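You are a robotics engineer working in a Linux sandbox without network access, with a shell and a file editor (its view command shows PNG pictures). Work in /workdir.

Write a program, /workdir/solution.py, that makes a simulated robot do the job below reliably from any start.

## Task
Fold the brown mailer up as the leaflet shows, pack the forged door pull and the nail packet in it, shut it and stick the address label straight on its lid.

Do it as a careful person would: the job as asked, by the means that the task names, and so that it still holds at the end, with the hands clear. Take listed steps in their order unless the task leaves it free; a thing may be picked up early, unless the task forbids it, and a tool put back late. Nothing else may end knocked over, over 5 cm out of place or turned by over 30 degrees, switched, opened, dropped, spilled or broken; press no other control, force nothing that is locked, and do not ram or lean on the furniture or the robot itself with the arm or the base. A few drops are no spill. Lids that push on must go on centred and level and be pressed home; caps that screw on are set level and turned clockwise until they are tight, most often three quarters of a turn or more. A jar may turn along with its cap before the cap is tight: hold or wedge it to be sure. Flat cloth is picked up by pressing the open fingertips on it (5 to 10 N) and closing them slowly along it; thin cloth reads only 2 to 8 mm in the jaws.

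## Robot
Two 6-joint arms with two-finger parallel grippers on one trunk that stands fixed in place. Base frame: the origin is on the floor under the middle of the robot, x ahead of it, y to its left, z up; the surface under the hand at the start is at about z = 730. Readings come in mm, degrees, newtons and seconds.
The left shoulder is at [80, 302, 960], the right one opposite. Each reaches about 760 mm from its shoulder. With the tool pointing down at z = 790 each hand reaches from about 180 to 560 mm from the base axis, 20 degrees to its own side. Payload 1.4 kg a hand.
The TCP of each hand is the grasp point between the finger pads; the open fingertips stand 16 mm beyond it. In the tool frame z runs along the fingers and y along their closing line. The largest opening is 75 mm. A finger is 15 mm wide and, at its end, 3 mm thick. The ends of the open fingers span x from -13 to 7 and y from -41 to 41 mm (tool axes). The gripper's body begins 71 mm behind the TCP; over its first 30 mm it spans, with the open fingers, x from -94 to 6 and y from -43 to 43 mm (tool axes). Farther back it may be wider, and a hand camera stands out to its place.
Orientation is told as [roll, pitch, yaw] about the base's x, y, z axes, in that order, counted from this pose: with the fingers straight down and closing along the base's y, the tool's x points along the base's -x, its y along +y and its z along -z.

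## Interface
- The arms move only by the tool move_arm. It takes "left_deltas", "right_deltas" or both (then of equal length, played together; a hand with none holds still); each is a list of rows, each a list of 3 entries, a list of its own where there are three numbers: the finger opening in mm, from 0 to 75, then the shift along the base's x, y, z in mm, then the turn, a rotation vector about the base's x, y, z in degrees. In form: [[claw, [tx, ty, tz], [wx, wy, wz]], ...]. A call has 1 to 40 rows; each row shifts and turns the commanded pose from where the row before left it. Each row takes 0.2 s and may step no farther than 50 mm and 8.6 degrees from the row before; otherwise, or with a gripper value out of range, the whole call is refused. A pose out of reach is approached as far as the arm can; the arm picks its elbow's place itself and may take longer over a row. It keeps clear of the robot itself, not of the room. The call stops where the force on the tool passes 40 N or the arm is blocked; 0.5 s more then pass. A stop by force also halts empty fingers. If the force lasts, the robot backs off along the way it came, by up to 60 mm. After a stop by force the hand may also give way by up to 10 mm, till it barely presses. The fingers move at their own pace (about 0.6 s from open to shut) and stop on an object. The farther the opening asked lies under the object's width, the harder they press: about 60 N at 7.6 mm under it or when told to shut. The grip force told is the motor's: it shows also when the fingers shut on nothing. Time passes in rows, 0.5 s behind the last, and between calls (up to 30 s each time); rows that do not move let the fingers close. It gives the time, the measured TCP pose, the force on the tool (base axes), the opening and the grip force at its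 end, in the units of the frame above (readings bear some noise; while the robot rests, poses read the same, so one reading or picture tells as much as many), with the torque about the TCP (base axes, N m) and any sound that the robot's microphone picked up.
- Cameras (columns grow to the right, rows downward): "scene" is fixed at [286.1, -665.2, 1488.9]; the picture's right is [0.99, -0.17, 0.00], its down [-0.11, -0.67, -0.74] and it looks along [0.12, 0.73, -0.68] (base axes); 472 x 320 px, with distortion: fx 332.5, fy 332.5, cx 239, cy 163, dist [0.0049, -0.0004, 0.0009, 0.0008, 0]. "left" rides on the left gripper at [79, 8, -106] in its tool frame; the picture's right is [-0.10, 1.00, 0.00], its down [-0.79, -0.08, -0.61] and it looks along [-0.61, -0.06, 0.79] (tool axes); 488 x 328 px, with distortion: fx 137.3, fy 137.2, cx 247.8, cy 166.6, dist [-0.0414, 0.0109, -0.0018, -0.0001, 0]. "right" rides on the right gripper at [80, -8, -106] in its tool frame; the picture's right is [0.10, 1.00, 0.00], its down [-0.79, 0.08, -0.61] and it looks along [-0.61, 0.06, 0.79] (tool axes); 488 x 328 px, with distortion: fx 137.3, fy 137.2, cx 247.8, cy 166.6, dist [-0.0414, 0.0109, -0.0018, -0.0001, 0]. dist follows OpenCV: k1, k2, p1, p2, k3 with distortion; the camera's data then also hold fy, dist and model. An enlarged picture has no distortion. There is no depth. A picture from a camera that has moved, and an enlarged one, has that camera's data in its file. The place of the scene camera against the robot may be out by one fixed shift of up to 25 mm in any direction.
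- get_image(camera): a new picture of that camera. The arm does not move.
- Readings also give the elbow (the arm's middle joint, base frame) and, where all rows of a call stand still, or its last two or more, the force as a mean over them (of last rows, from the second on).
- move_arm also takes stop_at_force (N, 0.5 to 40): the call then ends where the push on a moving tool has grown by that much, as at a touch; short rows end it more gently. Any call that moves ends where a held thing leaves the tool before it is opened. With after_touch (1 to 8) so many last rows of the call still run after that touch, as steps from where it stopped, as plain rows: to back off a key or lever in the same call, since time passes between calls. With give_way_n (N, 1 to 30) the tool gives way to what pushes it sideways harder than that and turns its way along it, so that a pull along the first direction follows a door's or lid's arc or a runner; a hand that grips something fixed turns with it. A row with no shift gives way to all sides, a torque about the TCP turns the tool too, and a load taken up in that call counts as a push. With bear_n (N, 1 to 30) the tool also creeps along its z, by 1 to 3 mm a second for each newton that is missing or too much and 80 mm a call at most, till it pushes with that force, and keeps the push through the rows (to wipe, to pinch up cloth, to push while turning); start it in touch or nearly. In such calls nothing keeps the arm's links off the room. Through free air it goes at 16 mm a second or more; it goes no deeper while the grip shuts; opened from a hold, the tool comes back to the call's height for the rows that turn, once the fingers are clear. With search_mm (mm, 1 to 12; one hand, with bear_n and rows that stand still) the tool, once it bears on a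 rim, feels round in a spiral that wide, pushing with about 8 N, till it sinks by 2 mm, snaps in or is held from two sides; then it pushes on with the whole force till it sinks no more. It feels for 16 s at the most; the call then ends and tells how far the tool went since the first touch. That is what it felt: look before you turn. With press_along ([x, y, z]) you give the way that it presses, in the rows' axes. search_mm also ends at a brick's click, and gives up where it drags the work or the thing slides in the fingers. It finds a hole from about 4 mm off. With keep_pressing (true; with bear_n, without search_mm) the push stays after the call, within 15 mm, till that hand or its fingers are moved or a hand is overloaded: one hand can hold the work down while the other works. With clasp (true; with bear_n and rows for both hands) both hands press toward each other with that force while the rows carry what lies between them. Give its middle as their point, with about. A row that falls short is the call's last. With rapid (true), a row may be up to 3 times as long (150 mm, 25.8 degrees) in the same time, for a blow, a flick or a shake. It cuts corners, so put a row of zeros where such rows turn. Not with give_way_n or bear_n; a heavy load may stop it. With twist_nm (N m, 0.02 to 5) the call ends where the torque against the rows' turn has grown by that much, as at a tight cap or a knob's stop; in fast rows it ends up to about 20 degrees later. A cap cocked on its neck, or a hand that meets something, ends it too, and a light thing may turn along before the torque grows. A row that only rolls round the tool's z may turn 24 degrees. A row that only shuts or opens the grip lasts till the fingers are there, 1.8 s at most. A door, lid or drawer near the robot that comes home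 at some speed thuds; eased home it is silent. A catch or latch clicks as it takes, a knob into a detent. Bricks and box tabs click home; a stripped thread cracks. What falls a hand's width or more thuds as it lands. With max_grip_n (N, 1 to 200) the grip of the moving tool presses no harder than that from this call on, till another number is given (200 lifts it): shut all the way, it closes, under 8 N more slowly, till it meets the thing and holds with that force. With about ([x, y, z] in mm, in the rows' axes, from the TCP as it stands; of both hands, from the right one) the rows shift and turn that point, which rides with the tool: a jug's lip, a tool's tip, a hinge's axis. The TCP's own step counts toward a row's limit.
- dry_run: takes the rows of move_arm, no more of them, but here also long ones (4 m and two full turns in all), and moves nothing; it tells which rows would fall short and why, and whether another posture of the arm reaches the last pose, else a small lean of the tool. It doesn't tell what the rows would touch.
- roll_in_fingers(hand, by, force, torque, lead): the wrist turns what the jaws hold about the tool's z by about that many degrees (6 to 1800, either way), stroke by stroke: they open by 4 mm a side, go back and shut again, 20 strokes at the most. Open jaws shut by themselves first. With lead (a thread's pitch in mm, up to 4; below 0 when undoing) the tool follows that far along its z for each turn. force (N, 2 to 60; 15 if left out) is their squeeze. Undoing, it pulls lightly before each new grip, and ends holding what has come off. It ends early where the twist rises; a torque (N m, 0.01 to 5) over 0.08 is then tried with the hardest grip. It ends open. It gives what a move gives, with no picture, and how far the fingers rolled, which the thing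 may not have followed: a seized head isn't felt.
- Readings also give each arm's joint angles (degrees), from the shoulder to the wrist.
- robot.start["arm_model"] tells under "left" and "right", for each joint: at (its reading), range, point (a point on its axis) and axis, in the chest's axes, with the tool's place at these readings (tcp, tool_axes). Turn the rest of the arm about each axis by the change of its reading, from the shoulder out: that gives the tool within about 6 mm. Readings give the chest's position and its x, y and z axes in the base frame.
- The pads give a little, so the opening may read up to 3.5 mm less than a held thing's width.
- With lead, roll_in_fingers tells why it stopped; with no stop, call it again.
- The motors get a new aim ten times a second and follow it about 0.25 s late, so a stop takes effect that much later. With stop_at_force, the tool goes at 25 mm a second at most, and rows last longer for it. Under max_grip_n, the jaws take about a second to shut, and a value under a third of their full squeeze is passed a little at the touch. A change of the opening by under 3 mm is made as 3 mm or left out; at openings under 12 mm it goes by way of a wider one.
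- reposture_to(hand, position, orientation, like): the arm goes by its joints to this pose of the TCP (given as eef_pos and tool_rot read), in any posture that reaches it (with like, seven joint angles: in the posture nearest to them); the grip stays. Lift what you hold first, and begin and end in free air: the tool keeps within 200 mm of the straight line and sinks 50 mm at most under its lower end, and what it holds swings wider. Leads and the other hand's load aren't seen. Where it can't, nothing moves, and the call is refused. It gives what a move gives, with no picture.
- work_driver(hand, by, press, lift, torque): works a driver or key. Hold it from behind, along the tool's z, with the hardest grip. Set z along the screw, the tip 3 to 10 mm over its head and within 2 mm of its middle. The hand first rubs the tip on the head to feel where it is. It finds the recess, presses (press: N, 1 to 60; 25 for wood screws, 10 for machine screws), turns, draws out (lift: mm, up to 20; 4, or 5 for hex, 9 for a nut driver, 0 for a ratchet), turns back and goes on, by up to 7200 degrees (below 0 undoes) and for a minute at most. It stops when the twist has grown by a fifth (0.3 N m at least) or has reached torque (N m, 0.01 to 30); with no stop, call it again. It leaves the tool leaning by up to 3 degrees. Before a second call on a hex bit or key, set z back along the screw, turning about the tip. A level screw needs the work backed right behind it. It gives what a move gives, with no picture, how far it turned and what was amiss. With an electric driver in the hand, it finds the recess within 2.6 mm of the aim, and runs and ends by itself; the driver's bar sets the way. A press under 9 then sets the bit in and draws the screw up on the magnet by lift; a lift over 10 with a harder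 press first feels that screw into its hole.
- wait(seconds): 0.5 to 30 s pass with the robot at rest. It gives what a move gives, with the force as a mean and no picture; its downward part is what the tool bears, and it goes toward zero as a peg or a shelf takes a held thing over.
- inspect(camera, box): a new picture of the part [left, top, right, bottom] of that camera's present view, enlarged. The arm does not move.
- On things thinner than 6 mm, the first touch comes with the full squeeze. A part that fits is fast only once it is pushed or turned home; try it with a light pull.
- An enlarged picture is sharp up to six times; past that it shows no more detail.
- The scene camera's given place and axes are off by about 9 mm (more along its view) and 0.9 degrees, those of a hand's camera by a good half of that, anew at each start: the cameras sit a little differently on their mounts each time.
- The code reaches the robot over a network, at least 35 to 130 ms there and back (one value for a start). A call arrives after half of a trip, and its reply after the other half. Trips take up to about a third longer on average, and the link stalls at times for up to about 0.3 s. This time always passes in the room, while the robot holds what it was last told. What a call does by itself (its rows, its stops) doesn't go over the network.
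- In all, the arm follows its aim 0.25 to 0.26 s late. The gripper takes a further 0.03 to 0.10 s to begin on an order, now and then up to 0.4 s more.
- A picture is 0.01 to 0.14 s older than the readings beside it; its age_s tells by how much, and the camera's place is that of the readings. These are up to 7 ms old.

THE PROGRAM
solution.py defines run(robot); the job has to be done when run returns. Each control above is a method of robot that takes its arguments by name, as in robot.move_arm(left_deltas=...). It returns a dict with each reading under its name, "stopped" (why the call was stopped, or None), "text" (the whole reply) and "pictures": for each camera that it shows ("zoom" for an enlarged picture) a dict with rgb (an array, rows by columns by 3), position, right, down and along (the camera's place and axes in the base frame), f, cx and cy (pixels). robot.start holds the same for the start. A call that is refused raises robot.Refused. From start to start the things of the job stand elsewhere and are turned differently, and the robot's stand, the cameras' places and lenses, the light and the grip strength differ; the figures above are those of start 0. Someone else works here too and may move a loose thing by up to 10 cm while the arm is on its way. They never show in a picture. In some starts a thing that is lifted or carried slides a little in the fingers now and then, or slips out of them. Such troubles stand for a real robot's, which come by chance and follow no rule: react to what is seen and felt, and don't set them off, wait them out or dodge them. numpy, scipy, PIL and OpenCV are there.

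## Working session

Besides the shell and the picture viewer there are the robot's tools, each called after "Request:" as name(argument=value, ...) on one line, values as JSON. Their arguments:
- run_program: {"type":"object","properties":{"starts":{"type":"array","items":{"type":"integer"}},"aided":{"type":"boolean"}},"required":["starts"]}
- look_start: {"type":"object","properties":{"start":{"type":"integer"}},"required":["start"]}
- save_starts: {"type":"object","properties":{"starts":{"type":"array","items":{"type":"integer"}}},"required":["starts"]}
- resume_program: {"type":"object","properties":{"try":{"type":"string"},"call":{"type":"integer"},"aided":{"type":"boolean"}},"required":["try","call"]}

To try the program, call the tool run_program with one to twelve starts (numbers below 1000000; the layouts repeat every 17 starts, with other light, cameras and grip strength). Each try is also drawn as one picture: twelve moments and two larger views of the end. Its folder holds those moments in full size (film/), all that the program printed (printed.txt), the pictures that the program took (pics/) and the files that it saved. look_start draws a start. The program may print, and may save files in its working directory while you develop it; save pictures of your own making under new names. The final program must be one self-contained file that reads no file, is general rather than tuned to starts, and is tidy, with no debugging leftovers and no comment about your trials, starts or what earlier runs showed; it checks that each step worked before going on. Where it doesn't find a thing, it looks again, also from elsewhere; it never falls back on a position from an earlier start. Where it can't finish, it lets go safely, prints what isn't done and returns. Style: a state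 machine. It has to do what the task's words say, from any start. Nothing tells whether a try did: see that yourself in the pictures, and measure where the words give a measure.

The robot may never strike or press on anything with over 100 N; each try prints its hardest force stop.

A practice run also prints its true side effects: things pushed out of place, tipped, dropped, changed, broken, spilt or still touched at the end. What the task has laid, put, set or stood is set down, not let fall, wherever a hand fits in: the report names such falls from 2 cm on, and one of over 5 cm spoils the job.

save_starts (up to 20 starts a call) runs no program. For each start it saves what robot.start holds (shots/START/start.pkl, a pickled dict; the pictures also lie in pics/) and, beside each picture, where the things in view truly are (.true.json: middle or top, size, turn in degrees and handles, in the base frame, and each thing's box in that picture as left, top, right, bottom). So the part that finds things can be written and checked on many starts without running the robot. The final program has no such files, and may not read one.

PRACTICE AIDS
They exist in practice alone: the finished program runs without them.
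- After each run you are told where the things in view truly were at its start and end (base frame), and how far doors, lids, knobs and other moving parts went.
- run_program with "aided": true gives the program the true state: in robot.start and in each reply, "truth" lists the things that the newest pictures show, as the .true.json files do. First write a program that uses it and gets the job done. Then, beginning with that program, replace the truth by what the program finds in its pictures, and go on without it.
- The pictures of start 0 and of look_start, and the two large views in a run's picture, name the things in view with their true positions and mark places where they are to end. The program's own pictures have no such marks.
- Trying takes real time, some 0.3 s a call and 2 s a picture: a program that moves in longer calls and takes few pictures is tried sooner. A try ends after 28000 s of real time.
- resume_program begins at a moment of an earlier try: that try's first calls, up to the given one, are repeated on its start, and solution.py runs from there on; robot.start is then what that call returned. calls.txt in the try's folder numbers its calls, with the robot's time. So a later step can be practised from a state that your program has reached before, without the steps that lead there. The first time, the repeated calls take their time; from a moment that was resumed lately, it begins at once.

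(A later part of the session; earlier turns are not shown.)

```bash
cd /workdir && wc -l src/*.py && diff /tmp/y_keep.py src/y_job.py
```

```text
   147 src/a_math.py
   135 src/b_arm.py
   226 src/c_rig.py
    91 src/d_mailer.py
    69 src/e_view.py
   153 src/f_fit.py
   190 src/g_eyes.py
   116 src/h_things.py
   180 src/i_poses.py
   153 src/j_plan.py
    82 src/k_track.py
   323 src/x_hands.py
   442 src/y_job.py
    16 src/z_run.py
  2323 total
311,312c311,314
<         rig.follow(work, [on_tuck(P, lid, bend + more) for lid, more in ((61, 3), (66, 4), (72, -1))], speed=3, every=3, onward=True)
<         rig.go(work, *[on_lid(P, *step) for step in ((76, 3), (82, 5), (90, 6), (90, 14))], speed=3)
---
>         for lid, more in ((61, 3), (66, 4), (69, 2), (72, -1)):
>             rig.go(work, on_tuck(P, lid, bend + more).shifted(rig.bias[work]), speed=3)
>         for step in ((76, 3), (82, 5), (90, 6), (90, 14)):
>             rig.go(work, on_lid(P, *step), speed=3)
```

```bash
cd /workdir && cat /tmp/y_keep.py | sed -n 1,330p
```

```text
# ---------------------------------------------------------------- the job

ATTEMPTS = 5
# The hinges that each state may move; * stands for the side that is worked on.
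IN_PLAY = {'curl_lid': ('lid', 'tuck'), 'front_wall': ('front', 'lid', 'front ear+', 'front ear-'),
           'raise_lid': ('back', 'lid', 'tuck'), 'back_wall': ('front', 'back', 'lid', 'back ear+', 'back ear-'),
           'ears': ('front', 'back', 'front ear*', 'back ear*'),
           'side_wall': ('front', 'back', 'front ear*', 'back ear*', 'outer*', 'top*', 'inner*'),
           'pack': ('lid',), 'wing': ('lid', 'wing*'), 'tuck': ('lid', 'tuck'), 'shut': ('lid', 'tuck')}
CLICKED = {'front': 90.5, 'back': 89.5, 'front ear*': 89.5, 'back ear*': 89.5, 'outer*': 89.5, 'top*': 87, 'inner*': 92}


class Job(Worker):
    """The state machine. Each state looks first, does what is left of its step, checks it and names the next."""

    FIRST = 'survey'
    pinch = None

    def survey(self):
        rig, eyes, views, scenes = self.rig, self.eyes, [], [self.eyes.take('scene')]
        unseen = grid(np.arange(150, 800, 20), span(600, 20), [0])
        unseen[:, 2] = TABLE + np.maximum(np.where(unseen[:, 1] < -40, 80, 35), 2 * (unseen[:, 0] - 540)).clip(0, 330)
        rig.obstacles = cKDTree(unseen)
        rig.travel('right', aloft('right', *SURVEY[1]))
        for hand in HANDS:
            for pose in SURVEY:
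                rig.travel(hand, aloft(hand, *pose).shifted(15 * self.attempt * UP))
                views.append(eyes.take(hand))
            scenes.append(eyes.take('scene'))
        if not eyes.calibrate(views + scenes, 3):
            raise Trouble('the flat blank is not found')
        views = [eyes.locate(view) for view in views]
        places = {name: seek(views, name, *WHOLE_BENCH) for name in (*PACKING, 'label')}
        for name, place in places.items():
            if not place:
                raise Trouble(f'the {name} is not found')
        self.bench, self.tracker = Bench(rig, views, places), Tracker(eyes)
        return 'curl_lid'

    def curl_lid(self):
        """Lifts the lid's edge by friction. The set that this leaves in its fold lets the blank be rocked."""
        rig, (front, back) = self.rig, self.station('walls', 1, -1)
        P, push = self.place(), (21, 27, 16)[self.attempt % 3]
        self.approach({front: lid_root(P, 50), back: lid_edge(P, 0, 12).shifted(50 * UP)})
        P = self.look()
        rig.press({front: lid_root(P, 2)}, 24)
        rig.press({back: lid_edge(P, 0, 7)}, 8)
        against = lid_edge(P, 0, push=push)
        rig.go(back, against._replace(push=against.push + rig.goal[back].push), speed=3)
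        rig.go(back, against, lid_edge(P, 3, push=push), speed=0.8)
        rig.go(back, *[lid_edge(P, angle, push=push) for angle in range(9, 55, 9)], speed=7)
        rig.go(back, lid_edge(P, 52, 30), lid_edge(P, 52, 80), speed=15)
        rig.go(front, lid_root(P, 50))
        self.watch({'lid': 10})
        if self.angle('lid') < 8:
            raise Trouble('the lid has not lifted')
        return 'front_wall'

    def front_wall(self):
        rig, (front, back) = self.rig, hands_of('walls', self.mirror)
        P = self.watch()
        if self.angle('front') < 45:
            self.approach({front: at_front(P, -128, 38), back: poke(P, 170, 80, 10)})
            rig.press({back: poke(P, 170, 2, 10)}, 14)
            rig.go(front, at_front(P, -118, 8), at_front(P, -76, 7), speed=10)
            rig.go(back, poke(P, 170, 50, 10), poke(P, 22, 60, 40, x=BESIDE), speed=20)
            rig.press({back: poke(P, 22, 2, 40, x=BESIDE)}, 22)
            P = self.look({'front': 19, 'back': 6})
            rig.follow(front, [on_wall(P, -1, 30, angle, 55, BESIDE) for angle in (25, 38, 50, 62)], every=1)
        else:
            self.approach({front: at_front(P, -105, 60), back: poke(P, 22, 60, 40, x=BESIDE)})
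            rig.press({back: poke(P, 22, 2, 40, x=BESIDE)}, 22)
            rig.go(front, at_front(P, -100, 20), on_wall(P, -1, 32, self.angle('front') - 15, 50, BESIDE))
        P = self.crease(front, 'front', BESIDE)
        rig.go(front, on_wall(P, -1, 40, 140, 25, BESIDE), on_wall(P, -1, 40, 115, 35, BESIDE), poke(P, -70, 50, -45, x=BESIDE),
               poke(P, -90, 80, -45, x=BESIDE), speed=10)
        rig.go(back, poke(P, 25, 20, 40, x=BESIDE), poke(P, 90, 110, 40, x=BESIDE))
        self.watch({'front': 91, 'front ear+': -39, 'front ear-': -39})
        if self.angle('front') < 15:
            raise Trouble('no finger has got under the front wall', 'curl_lid')
        if self.angle('front') < 84:
            raise Trouble('the front wall does not stay upright')
        return 'raise_lid'

    def crease(self, hand, wall, x):
        """Folds a long wall far over and holds it there, so that it springs back to upright."""
        sense, P = 1 if wall == 'back' else -1, self.place()
        self.rig.follow(hand, [on_wall(P, sense, *step, x) for step in (
            (32, 76, 50), (33, 90, 47), (35, 105, 42), (37, 120, 35), (39, 132, 28), (40, 140, 24))], limit=22, every=1, again=1)
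        P = self.look({wall: 138} if sense < 0 else {wall: 120}, 4 if sense < 0 else 8)
        self.rig.follow(hand, [on_wall(P, sense, 41, angle, 23, x) for angle in (140, 148, 156, 162, 164, 164)],
                        speed=4, limit=25, every=1, pause=1.5, onward=True)
        self.rig.wait(8)
        return P

    def raise_lid(self):
        """Pulls the lid and the back wall up by the tuck flap, which gives the back wall's fold a first set."""
        rig, (front, back) = self.rig, hands_of('walls', self.mirror)
        P = self.watch()
        self.approach({front: poke(P, 5, 80, -20), back: tuck_edge(P, 268, 70, 35, 50)})
        rig.press({front: poke(P, 5, 2, -20)}, 25)
        rig.go(back, tuck_edge(P, 266, 30, 35, 50), tuck_edge(P, 262, 7, 38, 50), tuck_edge(P, 238, 6, 45, 50), speed=10)
        rig.goal[back] = rig.goal[back]._replace(tip=vec(1, 0, 16))
        if not 1 < rig.grip(back, 0) < 6:
            raise Trouble('the tuck flap is not in the jaws')
        length = norm(P.local(rig.tip(back))[1:] - (208, 16))
        rig.go(back, *[lid_raised(P, angle, length, 12) for angle in (12, *range(20, 91, 10))], speed=12)
        rig.wait(3)
        rig.go(back, lid_raised(P, 70, length))
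        rig.grip(back, 50)
        rig.go(back, tuck_edge(P, 150, 200, 25, 50))
        rig.go(front, poke(P, 2, 15, -20), poke(P, -20, 80, -24))
        self.watch({'back': 40, 'lid': 19, 'tuck': 7}, 6)
        if self.angle('back') < 22:
            raise Trouble('the back wall has not risen')
        return 'back_wall'

    def back_wall(self):
        rig, (front, back) = self.rig, hands_of('walls', self.mirror)
        P = self.watch()
        self.approach({front: poke(P, 5, 80, -20), back: poke(P, 215, 70, 50)})
        rig.press({front: poke(P, 5, 2, -20)}, 25)
        rig.go(back, poke(P, 160, 25, 55), poke(P, 100, 14, 55), speed=20)
        rig.follow(back, [on_wall(P, 1, 36, angle, 55) for angle in (40, 55, 70, 85)])
        rig.follow(back, [on_wall(P, 1, 40, *step) for step in ((100, 50), (112, 48), (124, 45), (134, 42))],
                   limit=22, again=1)
        rig.wait(4)
        rig.go(back, *[on_wall(P, 1, 40, *step) for step in ((110, 48), (85, 50), (58, 52))], speed=12)
        rig.go(front, poke(P, 2, 15, -22), poke(P, -22, 75, -28), poke(P, -75, 75, -30), speed=20)
        P = self.look({'back': 66, 'lid': -3})
        rig.go(front, poke(P, -75, 30, -32))
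        rig.press({front: poke(P, -59, 0, -32)}, 18)
        P = self.crease(back, 'back', 0)
        rig.go(back, *[on_wall(P, 1, *step) for step in ((42, 145, 25), (40, 125, 40), (38, 105, 50))],
               poke(P, 80, 35, 50), speed=10)
        rig.move({back: [poke(P, 130, 30, 55), poke(P, 170, 45, 52)],
                  front: [poke(P, -64, 10, -32), poke(P, -90, 50, -30)]}, speed=20)
        self.watch({'back': 90, 'lid': -3, 'back ear+': -23, 'back ear-': -23}, 6)
        if self.angle('back') < 83:
            raise Trouble('the back wall does not stay upright')
        self.mirror = -1
        return 'ears'

    def hold_box(self, hand, z=14, claw=44, push=12):
        """Takes the front wall, sets it upright and holds the box down by it."""
        P = self.place()
        self.take_wall(hand, P, z, claw, wall=self.angle('front'))
        self.rig.go(hand, clamp(P, z, wall=91), clamp(P, z, push=push, wall=91), speed=5, spin=3)
        return self.look({'front': 90})

    def ears(self):
        rig, (work, hold) = self.rig, self.station('side', self.mirror)
        P = self.hold_box(hold)
        for wall, sense in (('front', -1), ('back', 1)):
            stand, start = self.angle(wall), self.angle(wall + ' ear*') - 22
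            if start > 55:
                continue
            ear = lambda angle, radius=38: on_ear(P, wall, stand, angle, radius)
            if sense < 0:
                rig.travel(work, ear(start).shifted(70 * UP))
            else:
                rig.travel(work, by_ear(P, wall, (175, 60, 90)))
                rig.go(work, ear(start + 15, 75).shifted(8 * UP), ear(start, 55))
            rig.go(work, ear(start))
            rig.follow(work, [ear(angle) for angle in [*np.arange(start + 25, 50, 22), 65, 85]], every=3)
            rig.follow(work, [ear(angle) for angle in (100, 115, 130, 145)], again=1)
            rig.wait(9)
            rig.go(work, *[ear(angle) for angle in (120, 100, 75, 55)], by_ear(P, wall, (140, 25 * sense, 25)), speed=12)
            rig.go(work, by_ear(P, wall, (165, 25 * sense, 110)))
            P = self.look({wall + ' ear*': 85})
        self.leave_wall(hold, P, 14, 44)
        self.watch({'back': 87, 'front ear*': 87, 'back ear*': 83})
        if min(self.angle('front ear*'), self.angle('back ear*')) < 70:
            raise Trouble('an ear does not stay in')
        return 'side_wall'

    def side_wall(self):
        rig, (work, hold) = self.rig, self.station('side', self.mirror)
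        P = self.hold_box(hold)
        rig.travel(work, on_side(P, 215, 45, 45, 0, -12))
        rig.go(hold, clamp(P, wall=86, lean=-33).shifted(22 * UP), speed=10)
        rig.go(work, on_side(P, 205, 12, 50, 0, -12), on_side(P, 172, 10, 55, 0, -12), speed=10)
        rig.go(hold, clamp(P, wall=91), clamp(P, push=15, wall=91), speed=6, spin=3)
        P = self.look({'outer*': 13}, 6)
        rig.follow(work, [on_side(P, *arc(88.2, 1, 84, angle, 4), 50) for angle in (20, 35, 50, 65, 78, 90)])

        def over(angle, lean):
            return on_side(P, 86 - 30 * sin(angle) + 4 * cos(angle), 54 + 30 * cos(angle) + 2 * sin(angle), lean, 54)

        rig.go(work, over(0, 45), speed=4)
        rig.follow(work, [over(*step) for step in ((20, 42), (40, 38), (60, 34), (80, 30))])
        rig.follow(work, [over(95, 24), over(110, 18)])
        rig.go(work, on_side(P, 56, 34, 8, 54), on_side(P, 60, 18, 0, 50), speed=4)
        P = self.look({'outer*': 90, 'top*': 98, 'inner*': 42, 'front ear*': 90, 'back ear*': 90})
        clicks = rig.clicks
        rig.go(work, astride_side(P, 11, 32), speed=3)
        rig.go(work, astride_side(P, 10, 22), astride_side(P, 13, 0), astride_side(P, 15, 0), speed=2)
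        rig.wait(8)
        rig.go(work, astride_side(P, 14, 0), speed=1, max_grip_n=8)
        rig.wait(1)
        for z, push in ((11, 10), (8, 15), (6, 18)):
            rig.go(work, astride_side(P, z, 0, push), speed=1)
        rig.go(work, astride_side(P, 7, 0), speed=1, max_grip_n=3)
        rig.wait(1)
        rig.grip(work, 40)
        rig.go(work, astride_side(P, 25, 40), astride_side(P, 68, 40), speed=10, max_grip_n=200)
        rig.go(work, on_side_top(P, 75))
        rig.go(work, on_side_top(P, 61), speed=5)
        rig.go(work, on_side_top(P, 56, 6), on_side_top(P, 55, 14), on_side_top(P, 55, 22), speed=2)
        rig.go(work, on_side_top(P, 80), speed=10)
        self.leave_wall(hold, P, 14, 44)
        if rig.clicks == clicks:
            raise Trouble('the side wall has not clicked home')
        self.tracker.lock(self.sided(CLICKED))
        self.mirror = -self.mirror
        return 'ears' if self.mirror > 0 else 'pack'

    def pack(self):
        name = next(name for name in PACKING if name not in self.packed)
        if self.attempt:
            self.watch()
        else:
            self.station('wing', self.mirror)
        for _ in range(4):
            slot = Place(self.place().world((0, PACKING[name].y, 0)), self.place().yaw)
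            hand = self.transfer(name, lambda: slot)
            place = self.bench.places[name]
            place = self.in_box(place) and self.seek_in_box(hand, name) or place
            if (abs(slot.local(place.origin)[:2]) < PACKING[name].slack).all() and abs(sin(place.yaw - slot.yaw)) < 0.15:
                del self.bench.places[name]
                self.packed.append(name)
                return 'pack' if len(self.packed) < len(PACKING) else 'wing'
        raise Trouble(f'the {name} does not get to its place in the box')

    def wing(self):
        rig, (work, hold) = self.rig, self.station('wing', self.mirror)
        P = self.hold_box(hold, 28, 34, 10)
        lid, wing = self.lid_lean(), self.angle('wing*')
        if wing < 45:
            rig.travel(work, wing_grip(P, lid, wing, 44, 50))
            rig.go(work, wing_grip(P, lid, wing, 44), speed=12)
            if not 1 < rig.grip(work, 0) < 6:
                raise Trouble('the wing is not in the jaws')
            rig.go(work, *[wing_grip(P, -4, angle, 0) for angle in (20, 40, 60, 80, 100, 118)], speed=10)
            rig.wait(5)
            rig.go(work, *[wing_grip(P, -4, angle, 0) for angle in (100, 80, 68)], speed=10)
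            rig.grip(work, 24)
            rig.go(work, wing_grip(P, -4, 68, 24, 36), speed=15)
            P = self.look({'wing*': 65, 'lid': -4})
            lid = self.lid_lean()
            rig.go(work, wing_clip(P, lid, 135, 36, 9))
        else:
            rig.travel(work, wing_clip(P, lid, 135, 36, 9))
        rig.go(work, wing_clip(P, lid, 100, 36, 9), wing_clip(P, lid, 72, 36, 9), speed=8)
        rig.go(work, wing_clip(P, lid, 66, 28, 2), wing_clip(P, lid, 46, 26, 2), speed=5)
        rig.go(work, wing_clip(P, lid, 44, 12, 2), speed=2)
        rig.wait(4)
        rig.go(work, *[wing_clip(P, lid, *step) for step in ((44, 28, 4), (70, 34, 7), (135, 40, 9))], speed=8)
        self.leave_wall(hold, P, 28, 34)
        self.watch({'wing*': 95, 'lid': lid})
        if self.angle('wing*') < 88:
            raise Trouble('a wing does not stay in')
        self.mirror = -self.mirror
        return 'wing' if self.mirror > 0 else 'tuck'

    def tuck(self):
        rig, (work, hold) = self.rig, self.station('tuck', 1, -1)
        P = self.hold_box(hold, 28, 34, 10)
        lid, tuck = self.lid_lean(), self.angle('tuck')
        rig.travel(work, tuck_grip(P, lid, tuck, 44, aside=90))
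        rig.go(work, tuck_grip(P, lid, tuck, 44), speed=12)
        if not 1 < rig.grip(work, 0) < 6:
            raise Trouble('the tuck flap is not in the jaws')
        steps = (-8, 30), (-14, 60), (-20, 80), (-26, 100), (-29, 114)
        rig.go(work, *[tuck_grip(P, *step, 0) for step in steps if step[1] > tuck], speed=10)
        rig.wait(7)
        rig.go(work, tuck_grip(P, -21, 88, 0), tuck_grip(P, -14, 66, 0), speed=10)
        rig.grip(work, 24)
        rig.go(work, tuck_grip(P, -14, 66, 24, 60), speed=15)
        self.leave_wall(hold, P, 28, 34)
        self.watch({'tuck': 62, 'lid': -11})
        if self.angle('tuck') < 48:
            raise Trouble('the tuck flap does not stay bent')
        return 'shut'

    def shut(self):
        """Lowers the lid by the tuck flap, with the other hand behind the box, and steers the flap in."""
        rig = self.rig
        if self.watch() and self.angle('lid') < 25:
            self.station('shut', 1, -1)
        work, hold = hands_of('shut', self.mirror)
        P, lid, tuck = self.place(), self.lid_lean(), self.angle('tuck')
        self.approach({work: on_tuck(P, lid, tuck, 25, 25)})
        rig.go(work, on_tuck(P, lid, tuck, 4, 25), speed=8)
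        steps = (5, 64), (18, 66), (30, 68), (40, 71), (46, 74), (49, 77)
        rig.follow(work, [on_tuck(P, *step, 3) for step in steps if step[0] > min(lid, 48)], speed=8)
        P = self.look({'lid': 50, 'tuck': 74}, 8, clear=True)
        rig.travel(hold, backstop(P, 90, 45))
        rig.press({hold: backstop(P, 67, 0)}, 18)
        rig.follow(work, [on_tuck(P, *step) for step in ((53, 87), (56, 97), (57, 105))], speed=5, again=1)
        P, bend, seen = self.look({'lid': 59, 'tuck': 98}, 8, clear=True), 105, 0
        while seen - 3 < self.angle('tuck') < 107 and bend < 122:
            seen = self.angle('tuck')
            more = np.clip(111 - seen, 5, 9)
            bend += more
            rig.follow(work, [on_tuck(P, 58, bend)], speed=3, onward=True)
            P = self.look({'lid': self.angle('lid') - 1, 'tuck': seen + more}, clear=True)
        log('bend', bend)
        rig.follow(work, [on_tuck(P, lid, bend + more) for lid, more in ((61, 3), (66, 4), (72, -1))], speed=3, every=3, onward=True)
        rig.go(work, *[on_lid(P, *step) for step in ((76, 3), (82, 5), (90, 6), (90, 14))], speed=3)
        rig.go(hold, backstop(P, 75, 10), backstop(P, 90, 50), speed=20)
        rig.wait(8)
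        rig.go(work, on_lid(P, 70), on_lid(P, 70).shifted(30 * UP))
        self.tracker.shape = self.tracker.guess({'tuck': 89, 'wing+': 96, 'wing-': 96})
        self.watch({'lid': 90})
        if self.angle('lid') < 85:
            raise Trouble('the lid does not stay shut')
        return 'take_label'

    def take_label(self):
        rig, merits = self.rig, self.bench.labelling(self.tracker.shape[None, :3])
        self.pinch = pinch = max(merits, key=merits.get)
        hand, last = pinch.hand, self.bench.places['label']
        log('pinch', pinch, merits[pinch])
        self.retire(OTHER[hand])
        edge = last.world(grid((-70, 70), (-40, 70), [75]))
        found = seek(self.views_of(hand, edge.mean(0), 230, (170, 130), edge), 'label', last.xy, (140, 140))
        if not found:
```

```bash
cd /workdir && cp /tmp/y_keep.py src/y_job.py && sed -n 330,445p src/y_job.py; cat src/z_run.py
```

```text
        if not found:
            raise Trouble('the label is not found on its feeder')
        L = Place(found.xy, found.yaw, -SIDE[hand])
        log('label', L.xy, L.yaw)
        rig.travel(hand, label_pinch(L, pinch, 36, 95, 26))
        rig.follow(hand, [label_pinch(L, pinch, out, 74, 26) for out in (32, 26, 0)], every=1, again=1)
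        peek(self, 'in', L.world((0, 0, 75)))
        rig.grip(hand, 0)
        peek(self, 'grip', L.world((0, 0, 75)))
        rig.go(hand, label_pinch(L, pinch, 4, 85), label_pinch(L, pinch, 8, 105), speed=3)
        rig.go(hand, label_pinch(L, pinch, 8, 105).shifted(40 * UP), speed=8)
        peek(self, 'off', L.world((0, -30, 75)))
        P = Place(ZERO, 0, L.mirror)
        held = label_lay(P, pinch, 48)
        rig.cargo[hand] = (P.world(hanging(grid(span(37, 9), span(22, 11), [0]), 48)) - held.tcp()) @ held.R
        return 'stick_label'

    def label_on_feeder(self):
        last, hand = self.bench.places['label'], OTHER[self.pinch.hand]
        views = self.views_of(hand, last.origin + 75 * UP, 260, (150,))
        xs, ys = (at + span(70, 1) for at in last.xy)
        return find(views, 'stuck label', xs, ys, last.yaw + span(20, 2), 75)[1] > THINGS['stuck label'].least

    def label_over(self, hand, P, name, heights):
        """Sees the label on or over the lid; `heights` gives its height at points in the box's frame."""
        view = self.eyes.take(hand, P.world(grid((-90, 90), (-56, 56), (LID, LID + 45))))
        xs, ys = (at + span(75, 1) for at in P.xy)
        floor = heights(P.local(plane(xs, ys, 0)))[..., 2]
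        place, score = find([view], name, xs, ys, P.yaw + span(24, 1), floor)
        log('seen', name, P.local(place.origin), wrap(place.yaw - P.yaw), round(score, 2))
        peek(self, 'seen', P.world((0, 0, LID)))
        return place if score > THINGS[name].least else None

    def stick_label(self):
        rig, pinch = self.rig, self.pinch
        work, helper = pinch.hand, OTHER[pinch.hand]
        self.mirror = -SIDE[work]
        P = aim = self.place()
        rig.travel(work, label_lay(P, pinch, 70, back=20))
        rig.go(work, label_lay(P, pinch, 52), speed=8)
        self.face(helper, P.world((-15, 0, LID + 20)), 210, azimuth(-P.axes[:, 0]), 76)
        for _ in range(4):
            seen = self.label_over(helper, P, 'held label', lambda points: hanging(points, 52))
            if not seen:
                break
            shift, twist = P.world((0, 1, 0))[:2] - seen.xy, wrap(P.yaw - seen.yaw)
            if norm(shift) < 2 and abs(twist) < 1.5:
                break
            aim = Place(aim.xy + shift, aim.yaw + twist, self.mirror)
            rig.go(work, label_lay(aim, pinch, 52), speed=5)
        if not seen and self.label_on_feeder():
            rig.cargo[work] = NOTHING
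            raise Trouble('the label has stayed on its feeder', 'take_label')
        rig.go(work, *[label_lay(aim, pinch, height, back=back) for height, back in ((30, 0), (18, 3), (6, 5))], speed=3)
        rig.cargo[work] = NOTHING
        peek(self, 'down', P.world((0, 0, LID)))
        rig.travel(helper, dab(P, -28, 40))
        self.rub(helper, P, (-28, -4))
        rig.go(work, label_lay(aim, pinch, 10, 10, 5), speed=2)
        rig.go(work, *[label_lay(aim, pinch, 10, 10, 5, out) for out in (15, 45)], speed=3)
        rig.go(work, label_lay(aim, pinch, 45, 10, 5, 60), speed=15)
        peek(self, 'out', P.world((0, 0, LID)))
        return 'smooth_label'

    def rub(self, hand, P, xs):
        """Presses on the lid at one x after another, and stays down at the last."""
        for x in xs:
            here = P.local(self.rig.tip(hand))[0]
            self.rig.go(hand, dab(P, here, 13), dab(P, x, 13), speed=8)
            self.rig.go(hand, dab(P, x, 3), dab(P, x, 2, 8), speed=4)

    def smooth_label(self):
        rig, helper, P = self.rig, OTHER[self.pinch.hand], self.place()
        self.rub(helper, P, (12, 26, 38, -16, -38))
        rig.go(helper, dab(P, -38, 45), speed=12)
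        self.retire(self.pinch.hand)
        self.face(helper, P.world((0, 0, LID)), 230, azimuth(-P.axes[:, 0]), 70)
        seen = self.label_over(helper, P, 'stuck label', lambda points: 0 * points + LID)
        if not seen or norm(seen.xy - P.xy) > 12 or abs(wrap(seen.yaw - P.yaw)) > 6:
            print('the label is not stuck straight in the middle of the lid')
        return 'done'

    def step(self, state):
        """Runs a state and gives the next. After a trouble it lets go, and as a rule gives the same state again."""
        if self.tracker:
            self.tracker.in_play = [self.hinge(name) for name in IN_PLAY.get(state, ())]
        try:
            following = getattr(self, state)()
        except (Trouble, ValueError, self.rig.robot.Refused) as trouble:
            log('TROUBLE', state, repr(trouble))
            print(f'{state}: {trouble.args[0]}')
            self.attempt, self.unsure = self.attempt + 1, True
            self.let_go()
            if self.attempt >= ATTEMPTS:
                return 'give_up'
            return trouble.args[1] if isinstance(trouble, Trouble) and trouble.args[1:] else state
        self.attempt = 0
        return following

    def give_up(self):
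        """Sets down what a hand still carries, and takes both hands away."""
        rig = self.rig
        for hand in [h for h in HANDS if len(rig.cargo[h])]:
            with suppress(Trouble):
                rig.go(hand, rig.goal[hand]._replace(p=vec(*rig.tip(hand)[:2], TABLE + 8)), speed=5, stop_at_force=12)
            rig.grip(hand, min(75, rig.width(hand) + 15))
            rig.cargo[hand] = NOTHING
        self.let_go()
        for hand in HANDS:
            with suppress(Trouble):
                self.retire(hand)


# ---------------------------------------------------------------- the program

# The parts of the job, each with the state that follows it.
PARTS = {'folding the mailer up': 'pack', 'packing the nail packet and the door pull': 'wing',
         'shutting the mailer': 'take_label', 'sticking the label on': 'done'}


def run(robot):
    job, states = Job(robot), [Job.FIRST]
    while states[-1] not in ('done', 'give_up'):
        states.append(job.step(states[-1]))
    if states[-1] == 'give_up':
        job.give_up()
        print('not done:', '; '.join(part for part, following in PARTS.items() if following not in states))
```

```bash
cd /workdir && cat src/i_poses.py
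```

```text
# ---------------------------------------------------------------- poses of the hands on the mailer

BESIDE = 24     # where a finger meets the front wall beside its notch

# All of them take the mailer's place P. On a side, they are given for +x; the place's mirror gives the other.

def arc(hinge, sense, radius, angle, off=0.0):
    """The point (across, up) that lies `off` the outer face of a panel, which is raised by `angle` about its hinge."""
    return (hinge + sense * (radius * cos(angle) + off * sin(angle)),
            CARD / 2 + radius * sin(angle) - off * cos(angle))


def poke(P, y, z, lean, x=0):
    """Shut fingers on the middle line, leaning along it."""
    return P.goal((x, y, z), lean=(0, lean))


def at_front(P, y, z):
    """Shut fingers on their way under the front wall. While they are far out, the hand is rolled to need less room."""
    return P.goal((BESIDE, y, z), lean=(0, -55), cam=np.interp(y, (-118, -76), (-40, 0)))


def tuck_edge(P, y, z, lean, claw):
    """The outer one of the open fingers at the tuck flap's edge."""
    return P.goal((0, y, z), lean=(0, lean), claw=claw, finger=(0, 1))


def lid_edge(P, lid, out=0, push=0):
    """The outer one of the open fingers at a wing's edge, beside the tuck flap, with the lid raised by `lid`."""
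    way = vec(-0.3, 0.95, 0)
    goal = P.goal(vec(-89, 199, 0) + out * way, lean=(4, 10), cam=8, claw=36, finger=(0, 1), push=-push * way)
    return P.swung(goal, (0, 105, CARD / 2), (1, 0, 0), lid)._replace(R=goal.R)


def lid_root(P, z):
    """Shut fingers on the flat back wall, in line with the push on the wing's edge."""
    return P.goal((-48, 76, z), lean=(0, -28))


def lid_raised(P, angle, length, pull=0):
    """The grip on the tuck flap that holds the back wall and the lid stretched out at this angle."""
    end = max(45, angle + 5)
    return P.goal((0, 54 + 153 * cos(angle) + length * cos(end), CARD / 2 + 153 * sin(angle) + length * sin(end)),
                  lean=(0, 90 - end), push=(0, pull * cos(angle), pull * sin(angle)))


def on_wall(P, sense, radius, angle, lean, x=0):
    """Shut fingers on the outer face of the front (-1) or back (1) wall."""
    return poke(P, *arc(54 * sense, sense, radius, angle, 3.5), sense * lean, x=x)


def clamp(P, z=14, claw=0, push=0, wall=90, x=-40, lean=-25, cam=180):
    """The jaws astride the front wall, z up from its hinge."""
    return P.goal((x + (z - 14) * tan(lean), -54 - z * cos(wall), z), lean=(lean, wall - 90), cam=cam, claw=claw,
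                  push=(0, 0, -push))


def on_ear(P, wall, stand, angle, radius=38):
    """Shut fingers on the outer face of an ear, whose wall stands at `stand` degrees."""
    sense, height = (-1, 14) if wall == 'front' else (1, np.interp(angle, (10, 90, 145), (20, 15, 8)))
    at = folded(wall + ' ear+', (85 + radius, sense * (54 + height), -4), {wall: stand, wall + ' ear+': angle})
    return by_ear(P, wall, at)


def by_ear(P, wall, at):
    return P.goal(at, lean=(40, -22), cam=-120) if wall == 'front' else P.goal(at, lean=(32, -20), cam=-150)


def on_side(P, x, z, lean, claw=0, toward=-24):
    """The inner finger on a side flap."""
    return P.goal((x, -14, z), lean=(lean, toward), cam=-90, claw=claw, finger=(-1, 0))


def astride_side(P, z, claw, push=0):
    return P.goal((85, -10, z), lean=(np.interp(z, (25, 65), (0, 20)), -22), cam=-90, claw=claw, push=(0, 0, -push))


def on_side_top(P, z, push=0):
    return P.goal((81, -3, z), lean=(32, -8), claw=40, push=(0, 0, -push))


def with_lid(P, goal, lid):
    """A goal that is given for an upright lid, with the lid leaning forward by `lid` degrees."""
    return P.swung(goal, (0, 54, 52.3), (1, 0, 0), lid)


def wing_grip(P, lid, wing, claw, out=0):
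    goal = P.goal((99 + out, 54, 112), lean=(38, 0), claw=claw)
    return with_lid(P, P.swung(goal, (77.3, 54, 0), (0, 0, -1), wing), lid)


def wing_clip(P, lid, x, claw, behind):
    """The jaws astride both the lid and its folded wing."""
    return with_lid(P, P.goal((x, 54 + behind - claw / 2, 114), lean=(40, 0), claw=claw), lid)


def tuck_grip(P, lid, tuck, claw, out=0, aside=0):
    goal = P.goal((30 + aside + out * sin(40), 54, 175 + out * cos(40)), lean=(40, 0), claw=claw)
    return with_lid(P, P.swung(goal, (0, 54, 156.8), (1, 0, 0), tuck), lid)


def on_tuck(P, lid, tuck, off=0, lean=35):
    """Open jaws over the fold between lid and tuck flap: one finger on the flap's face, the other on the lid."""
    angles, claw = {'back': 90, 'lid': lid, 'tuck': tuck}, 38
    near = folded('tuck', (0, 239.5, -CARD / 2 - off), angles)
    far = folded('lid', grid([0], np.arange(150, 210), [-5]), angles)
    rise = (far[abs(norm(far - near) - claw).argmin()] - near)[2]
    tilt = max(10, np.degrees(np.arcsin(np.clip(rise / claw, 0, 1)))) if lid > 56 else 10
    return P.goal(near, lean=(lean, -tilt), claw=claw, finger=(0, -1))


def on_lid(P, lid, push=0):
    return P.goal(folded('lid', (0, 172, -5), {'back': 90, 'lid': lid}), lean=(30, -18), claw=50, finger=(0, 1),
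                  push=(0, 0, -push))


def backstop(P, y, z):
    """Shut fingers on the table behind the back wall."""
    return P.goal((10, y, z), lean=(-35, 10), cam=180)


# The farthest poses of each stage, in pairs that are taken together: of the hand that works, and of the other.

def label_pinch(L, pinch, out, z, claw=0):
    """Fingers above and below the corner of the label that overhangs its feeder."""
    R = L.axes @ Rz(pinch.turn) @ Rx(-90 - pinch.slope) @ Rz(180) * [1, L.mirror, 1]
    return Goal(L.world((32 + out * sin(pinch.turn), -12 - out * cos(pinch.turn), z)), R, claw, vec(1, 0, 16), ZERO)


def label_lay(P, pinch, height, claw=0, back=0, out=0):
    """The held label over the shut lid, its free end lowest."""
    R = P.axes @ Ry(-25) @ Rx(-10 * cos(pinch.turn)) @ Rz(pinch.turn) @ Rx(-90) @ Rz(180) * [1, P.mirror, 1]
    return Goal(P.world((28 + back, -11, LID + height)) - out * R[:, 2], R, claw, vec(1, 0, 16), ZERO)


def hanging(points, height):
    """Points in the box's frame, raised onto the label as it hangs from fingers at this height over the lid."""
    return points * [1, 1, 0] + np.multiply.outer(LID + height - (28 - points[..., 0]) * tan(32), UP)


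def dab(P, x, height, push=0):
    return P.goal((x, 1, LID + height), lean=(-30, 0), cam=180, claw=24, push=(0, 0, -push))


def wall_poses(P):
    hold = poke(P, 5, 2, -20)
    return [(lid_root(P, 2), lid_edge(P, 0, 10)), (lid_root(P, 2), lid_edge(P, 54)),
            (hold, tuck_edge(P, 262, 7, 38, 50)), (hold, lid_raised(P, 90, 20)),
            (hold, tuck_edge(P, 238, 6, 45, 50)), (hold, poke(P, 200, 50, 52)), (hold, poke(P, 100, 14, 55)),
            (hold, tuck_edge(P, 150, 200, 25, 50)),
            (at_front(P, -128, 38), poke(P, 170, 80, 10)), *[(at_front(P, y, 8), poke(P, 170, 3, 10)) for y in (-118, -97, -76)],
            *[(on_wall(P, -1, *step, BESIDE), poke(P, 22, 2, 40, x=BESIDE)) for step in ((30, 25, 55), (43, 160, 22))],
            (poke(P, -58, 0, -32), on_wall(P, 1, 43, 160, 22))]


def side_poses(P):
    work = [on_ear(P, wall, 90, angle) for wall in ('front', 'back') for angle in (-60, 45, 145)]
    work += [on_side(P, 215, 45, 45, 0, -12), on_side(P, 205, 12, 50, 0, -12), on_side(P, 172, 10, 55, 0, -12),
             on_side(P, 92, 85, 50), on_side(P, 60, 18, 0, 50), astride_side(P, 25, 40), astride_side(P, 68, 40),
             on_side_top(P, 55)]
    return [(goal, clamp(P, 80 if k == 0 else 14)) for k, goal in enumerate(work)]


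def wing_poses(P):
    work = [*[wing_grip(P, lid, 0, 44, 50) for lid in (-14, 4)], *[wing_grip(P, -4, wing, 0) for wing in (0, 60, 118)],
            wing_grip(P, -4, 68, 24, 36), wing_clip(P, 0, 44, 28, 2), wing_clip(P, 0, 135, 40, 9)]
    return [(goal, clamp(P, 28)) for goal in work]


def tuck_poses(P):
    work = [tuck_grip(P, 0, 0, 44, aside=90), tuck_grip(P, 0, 0, 0), tuck_grip(P, -29, 114, 0),
            tuck_grip(P, -14, 66, 24, 60)]
    return [(goal, clamp(P, 28)) for goal in work]


def shut_poses(P):
    return [(on_tuck(P, -8, 62, 25, 25), clamp(P, 100, x=-160)), (on_tuck(P, 49, 76), backstop(P, 85, 40)),
            (on_tuck(P, 72, 116), backstop(P, 66, 0)), (on_lid(P, 90), backstop(P, 66, 0))]
```

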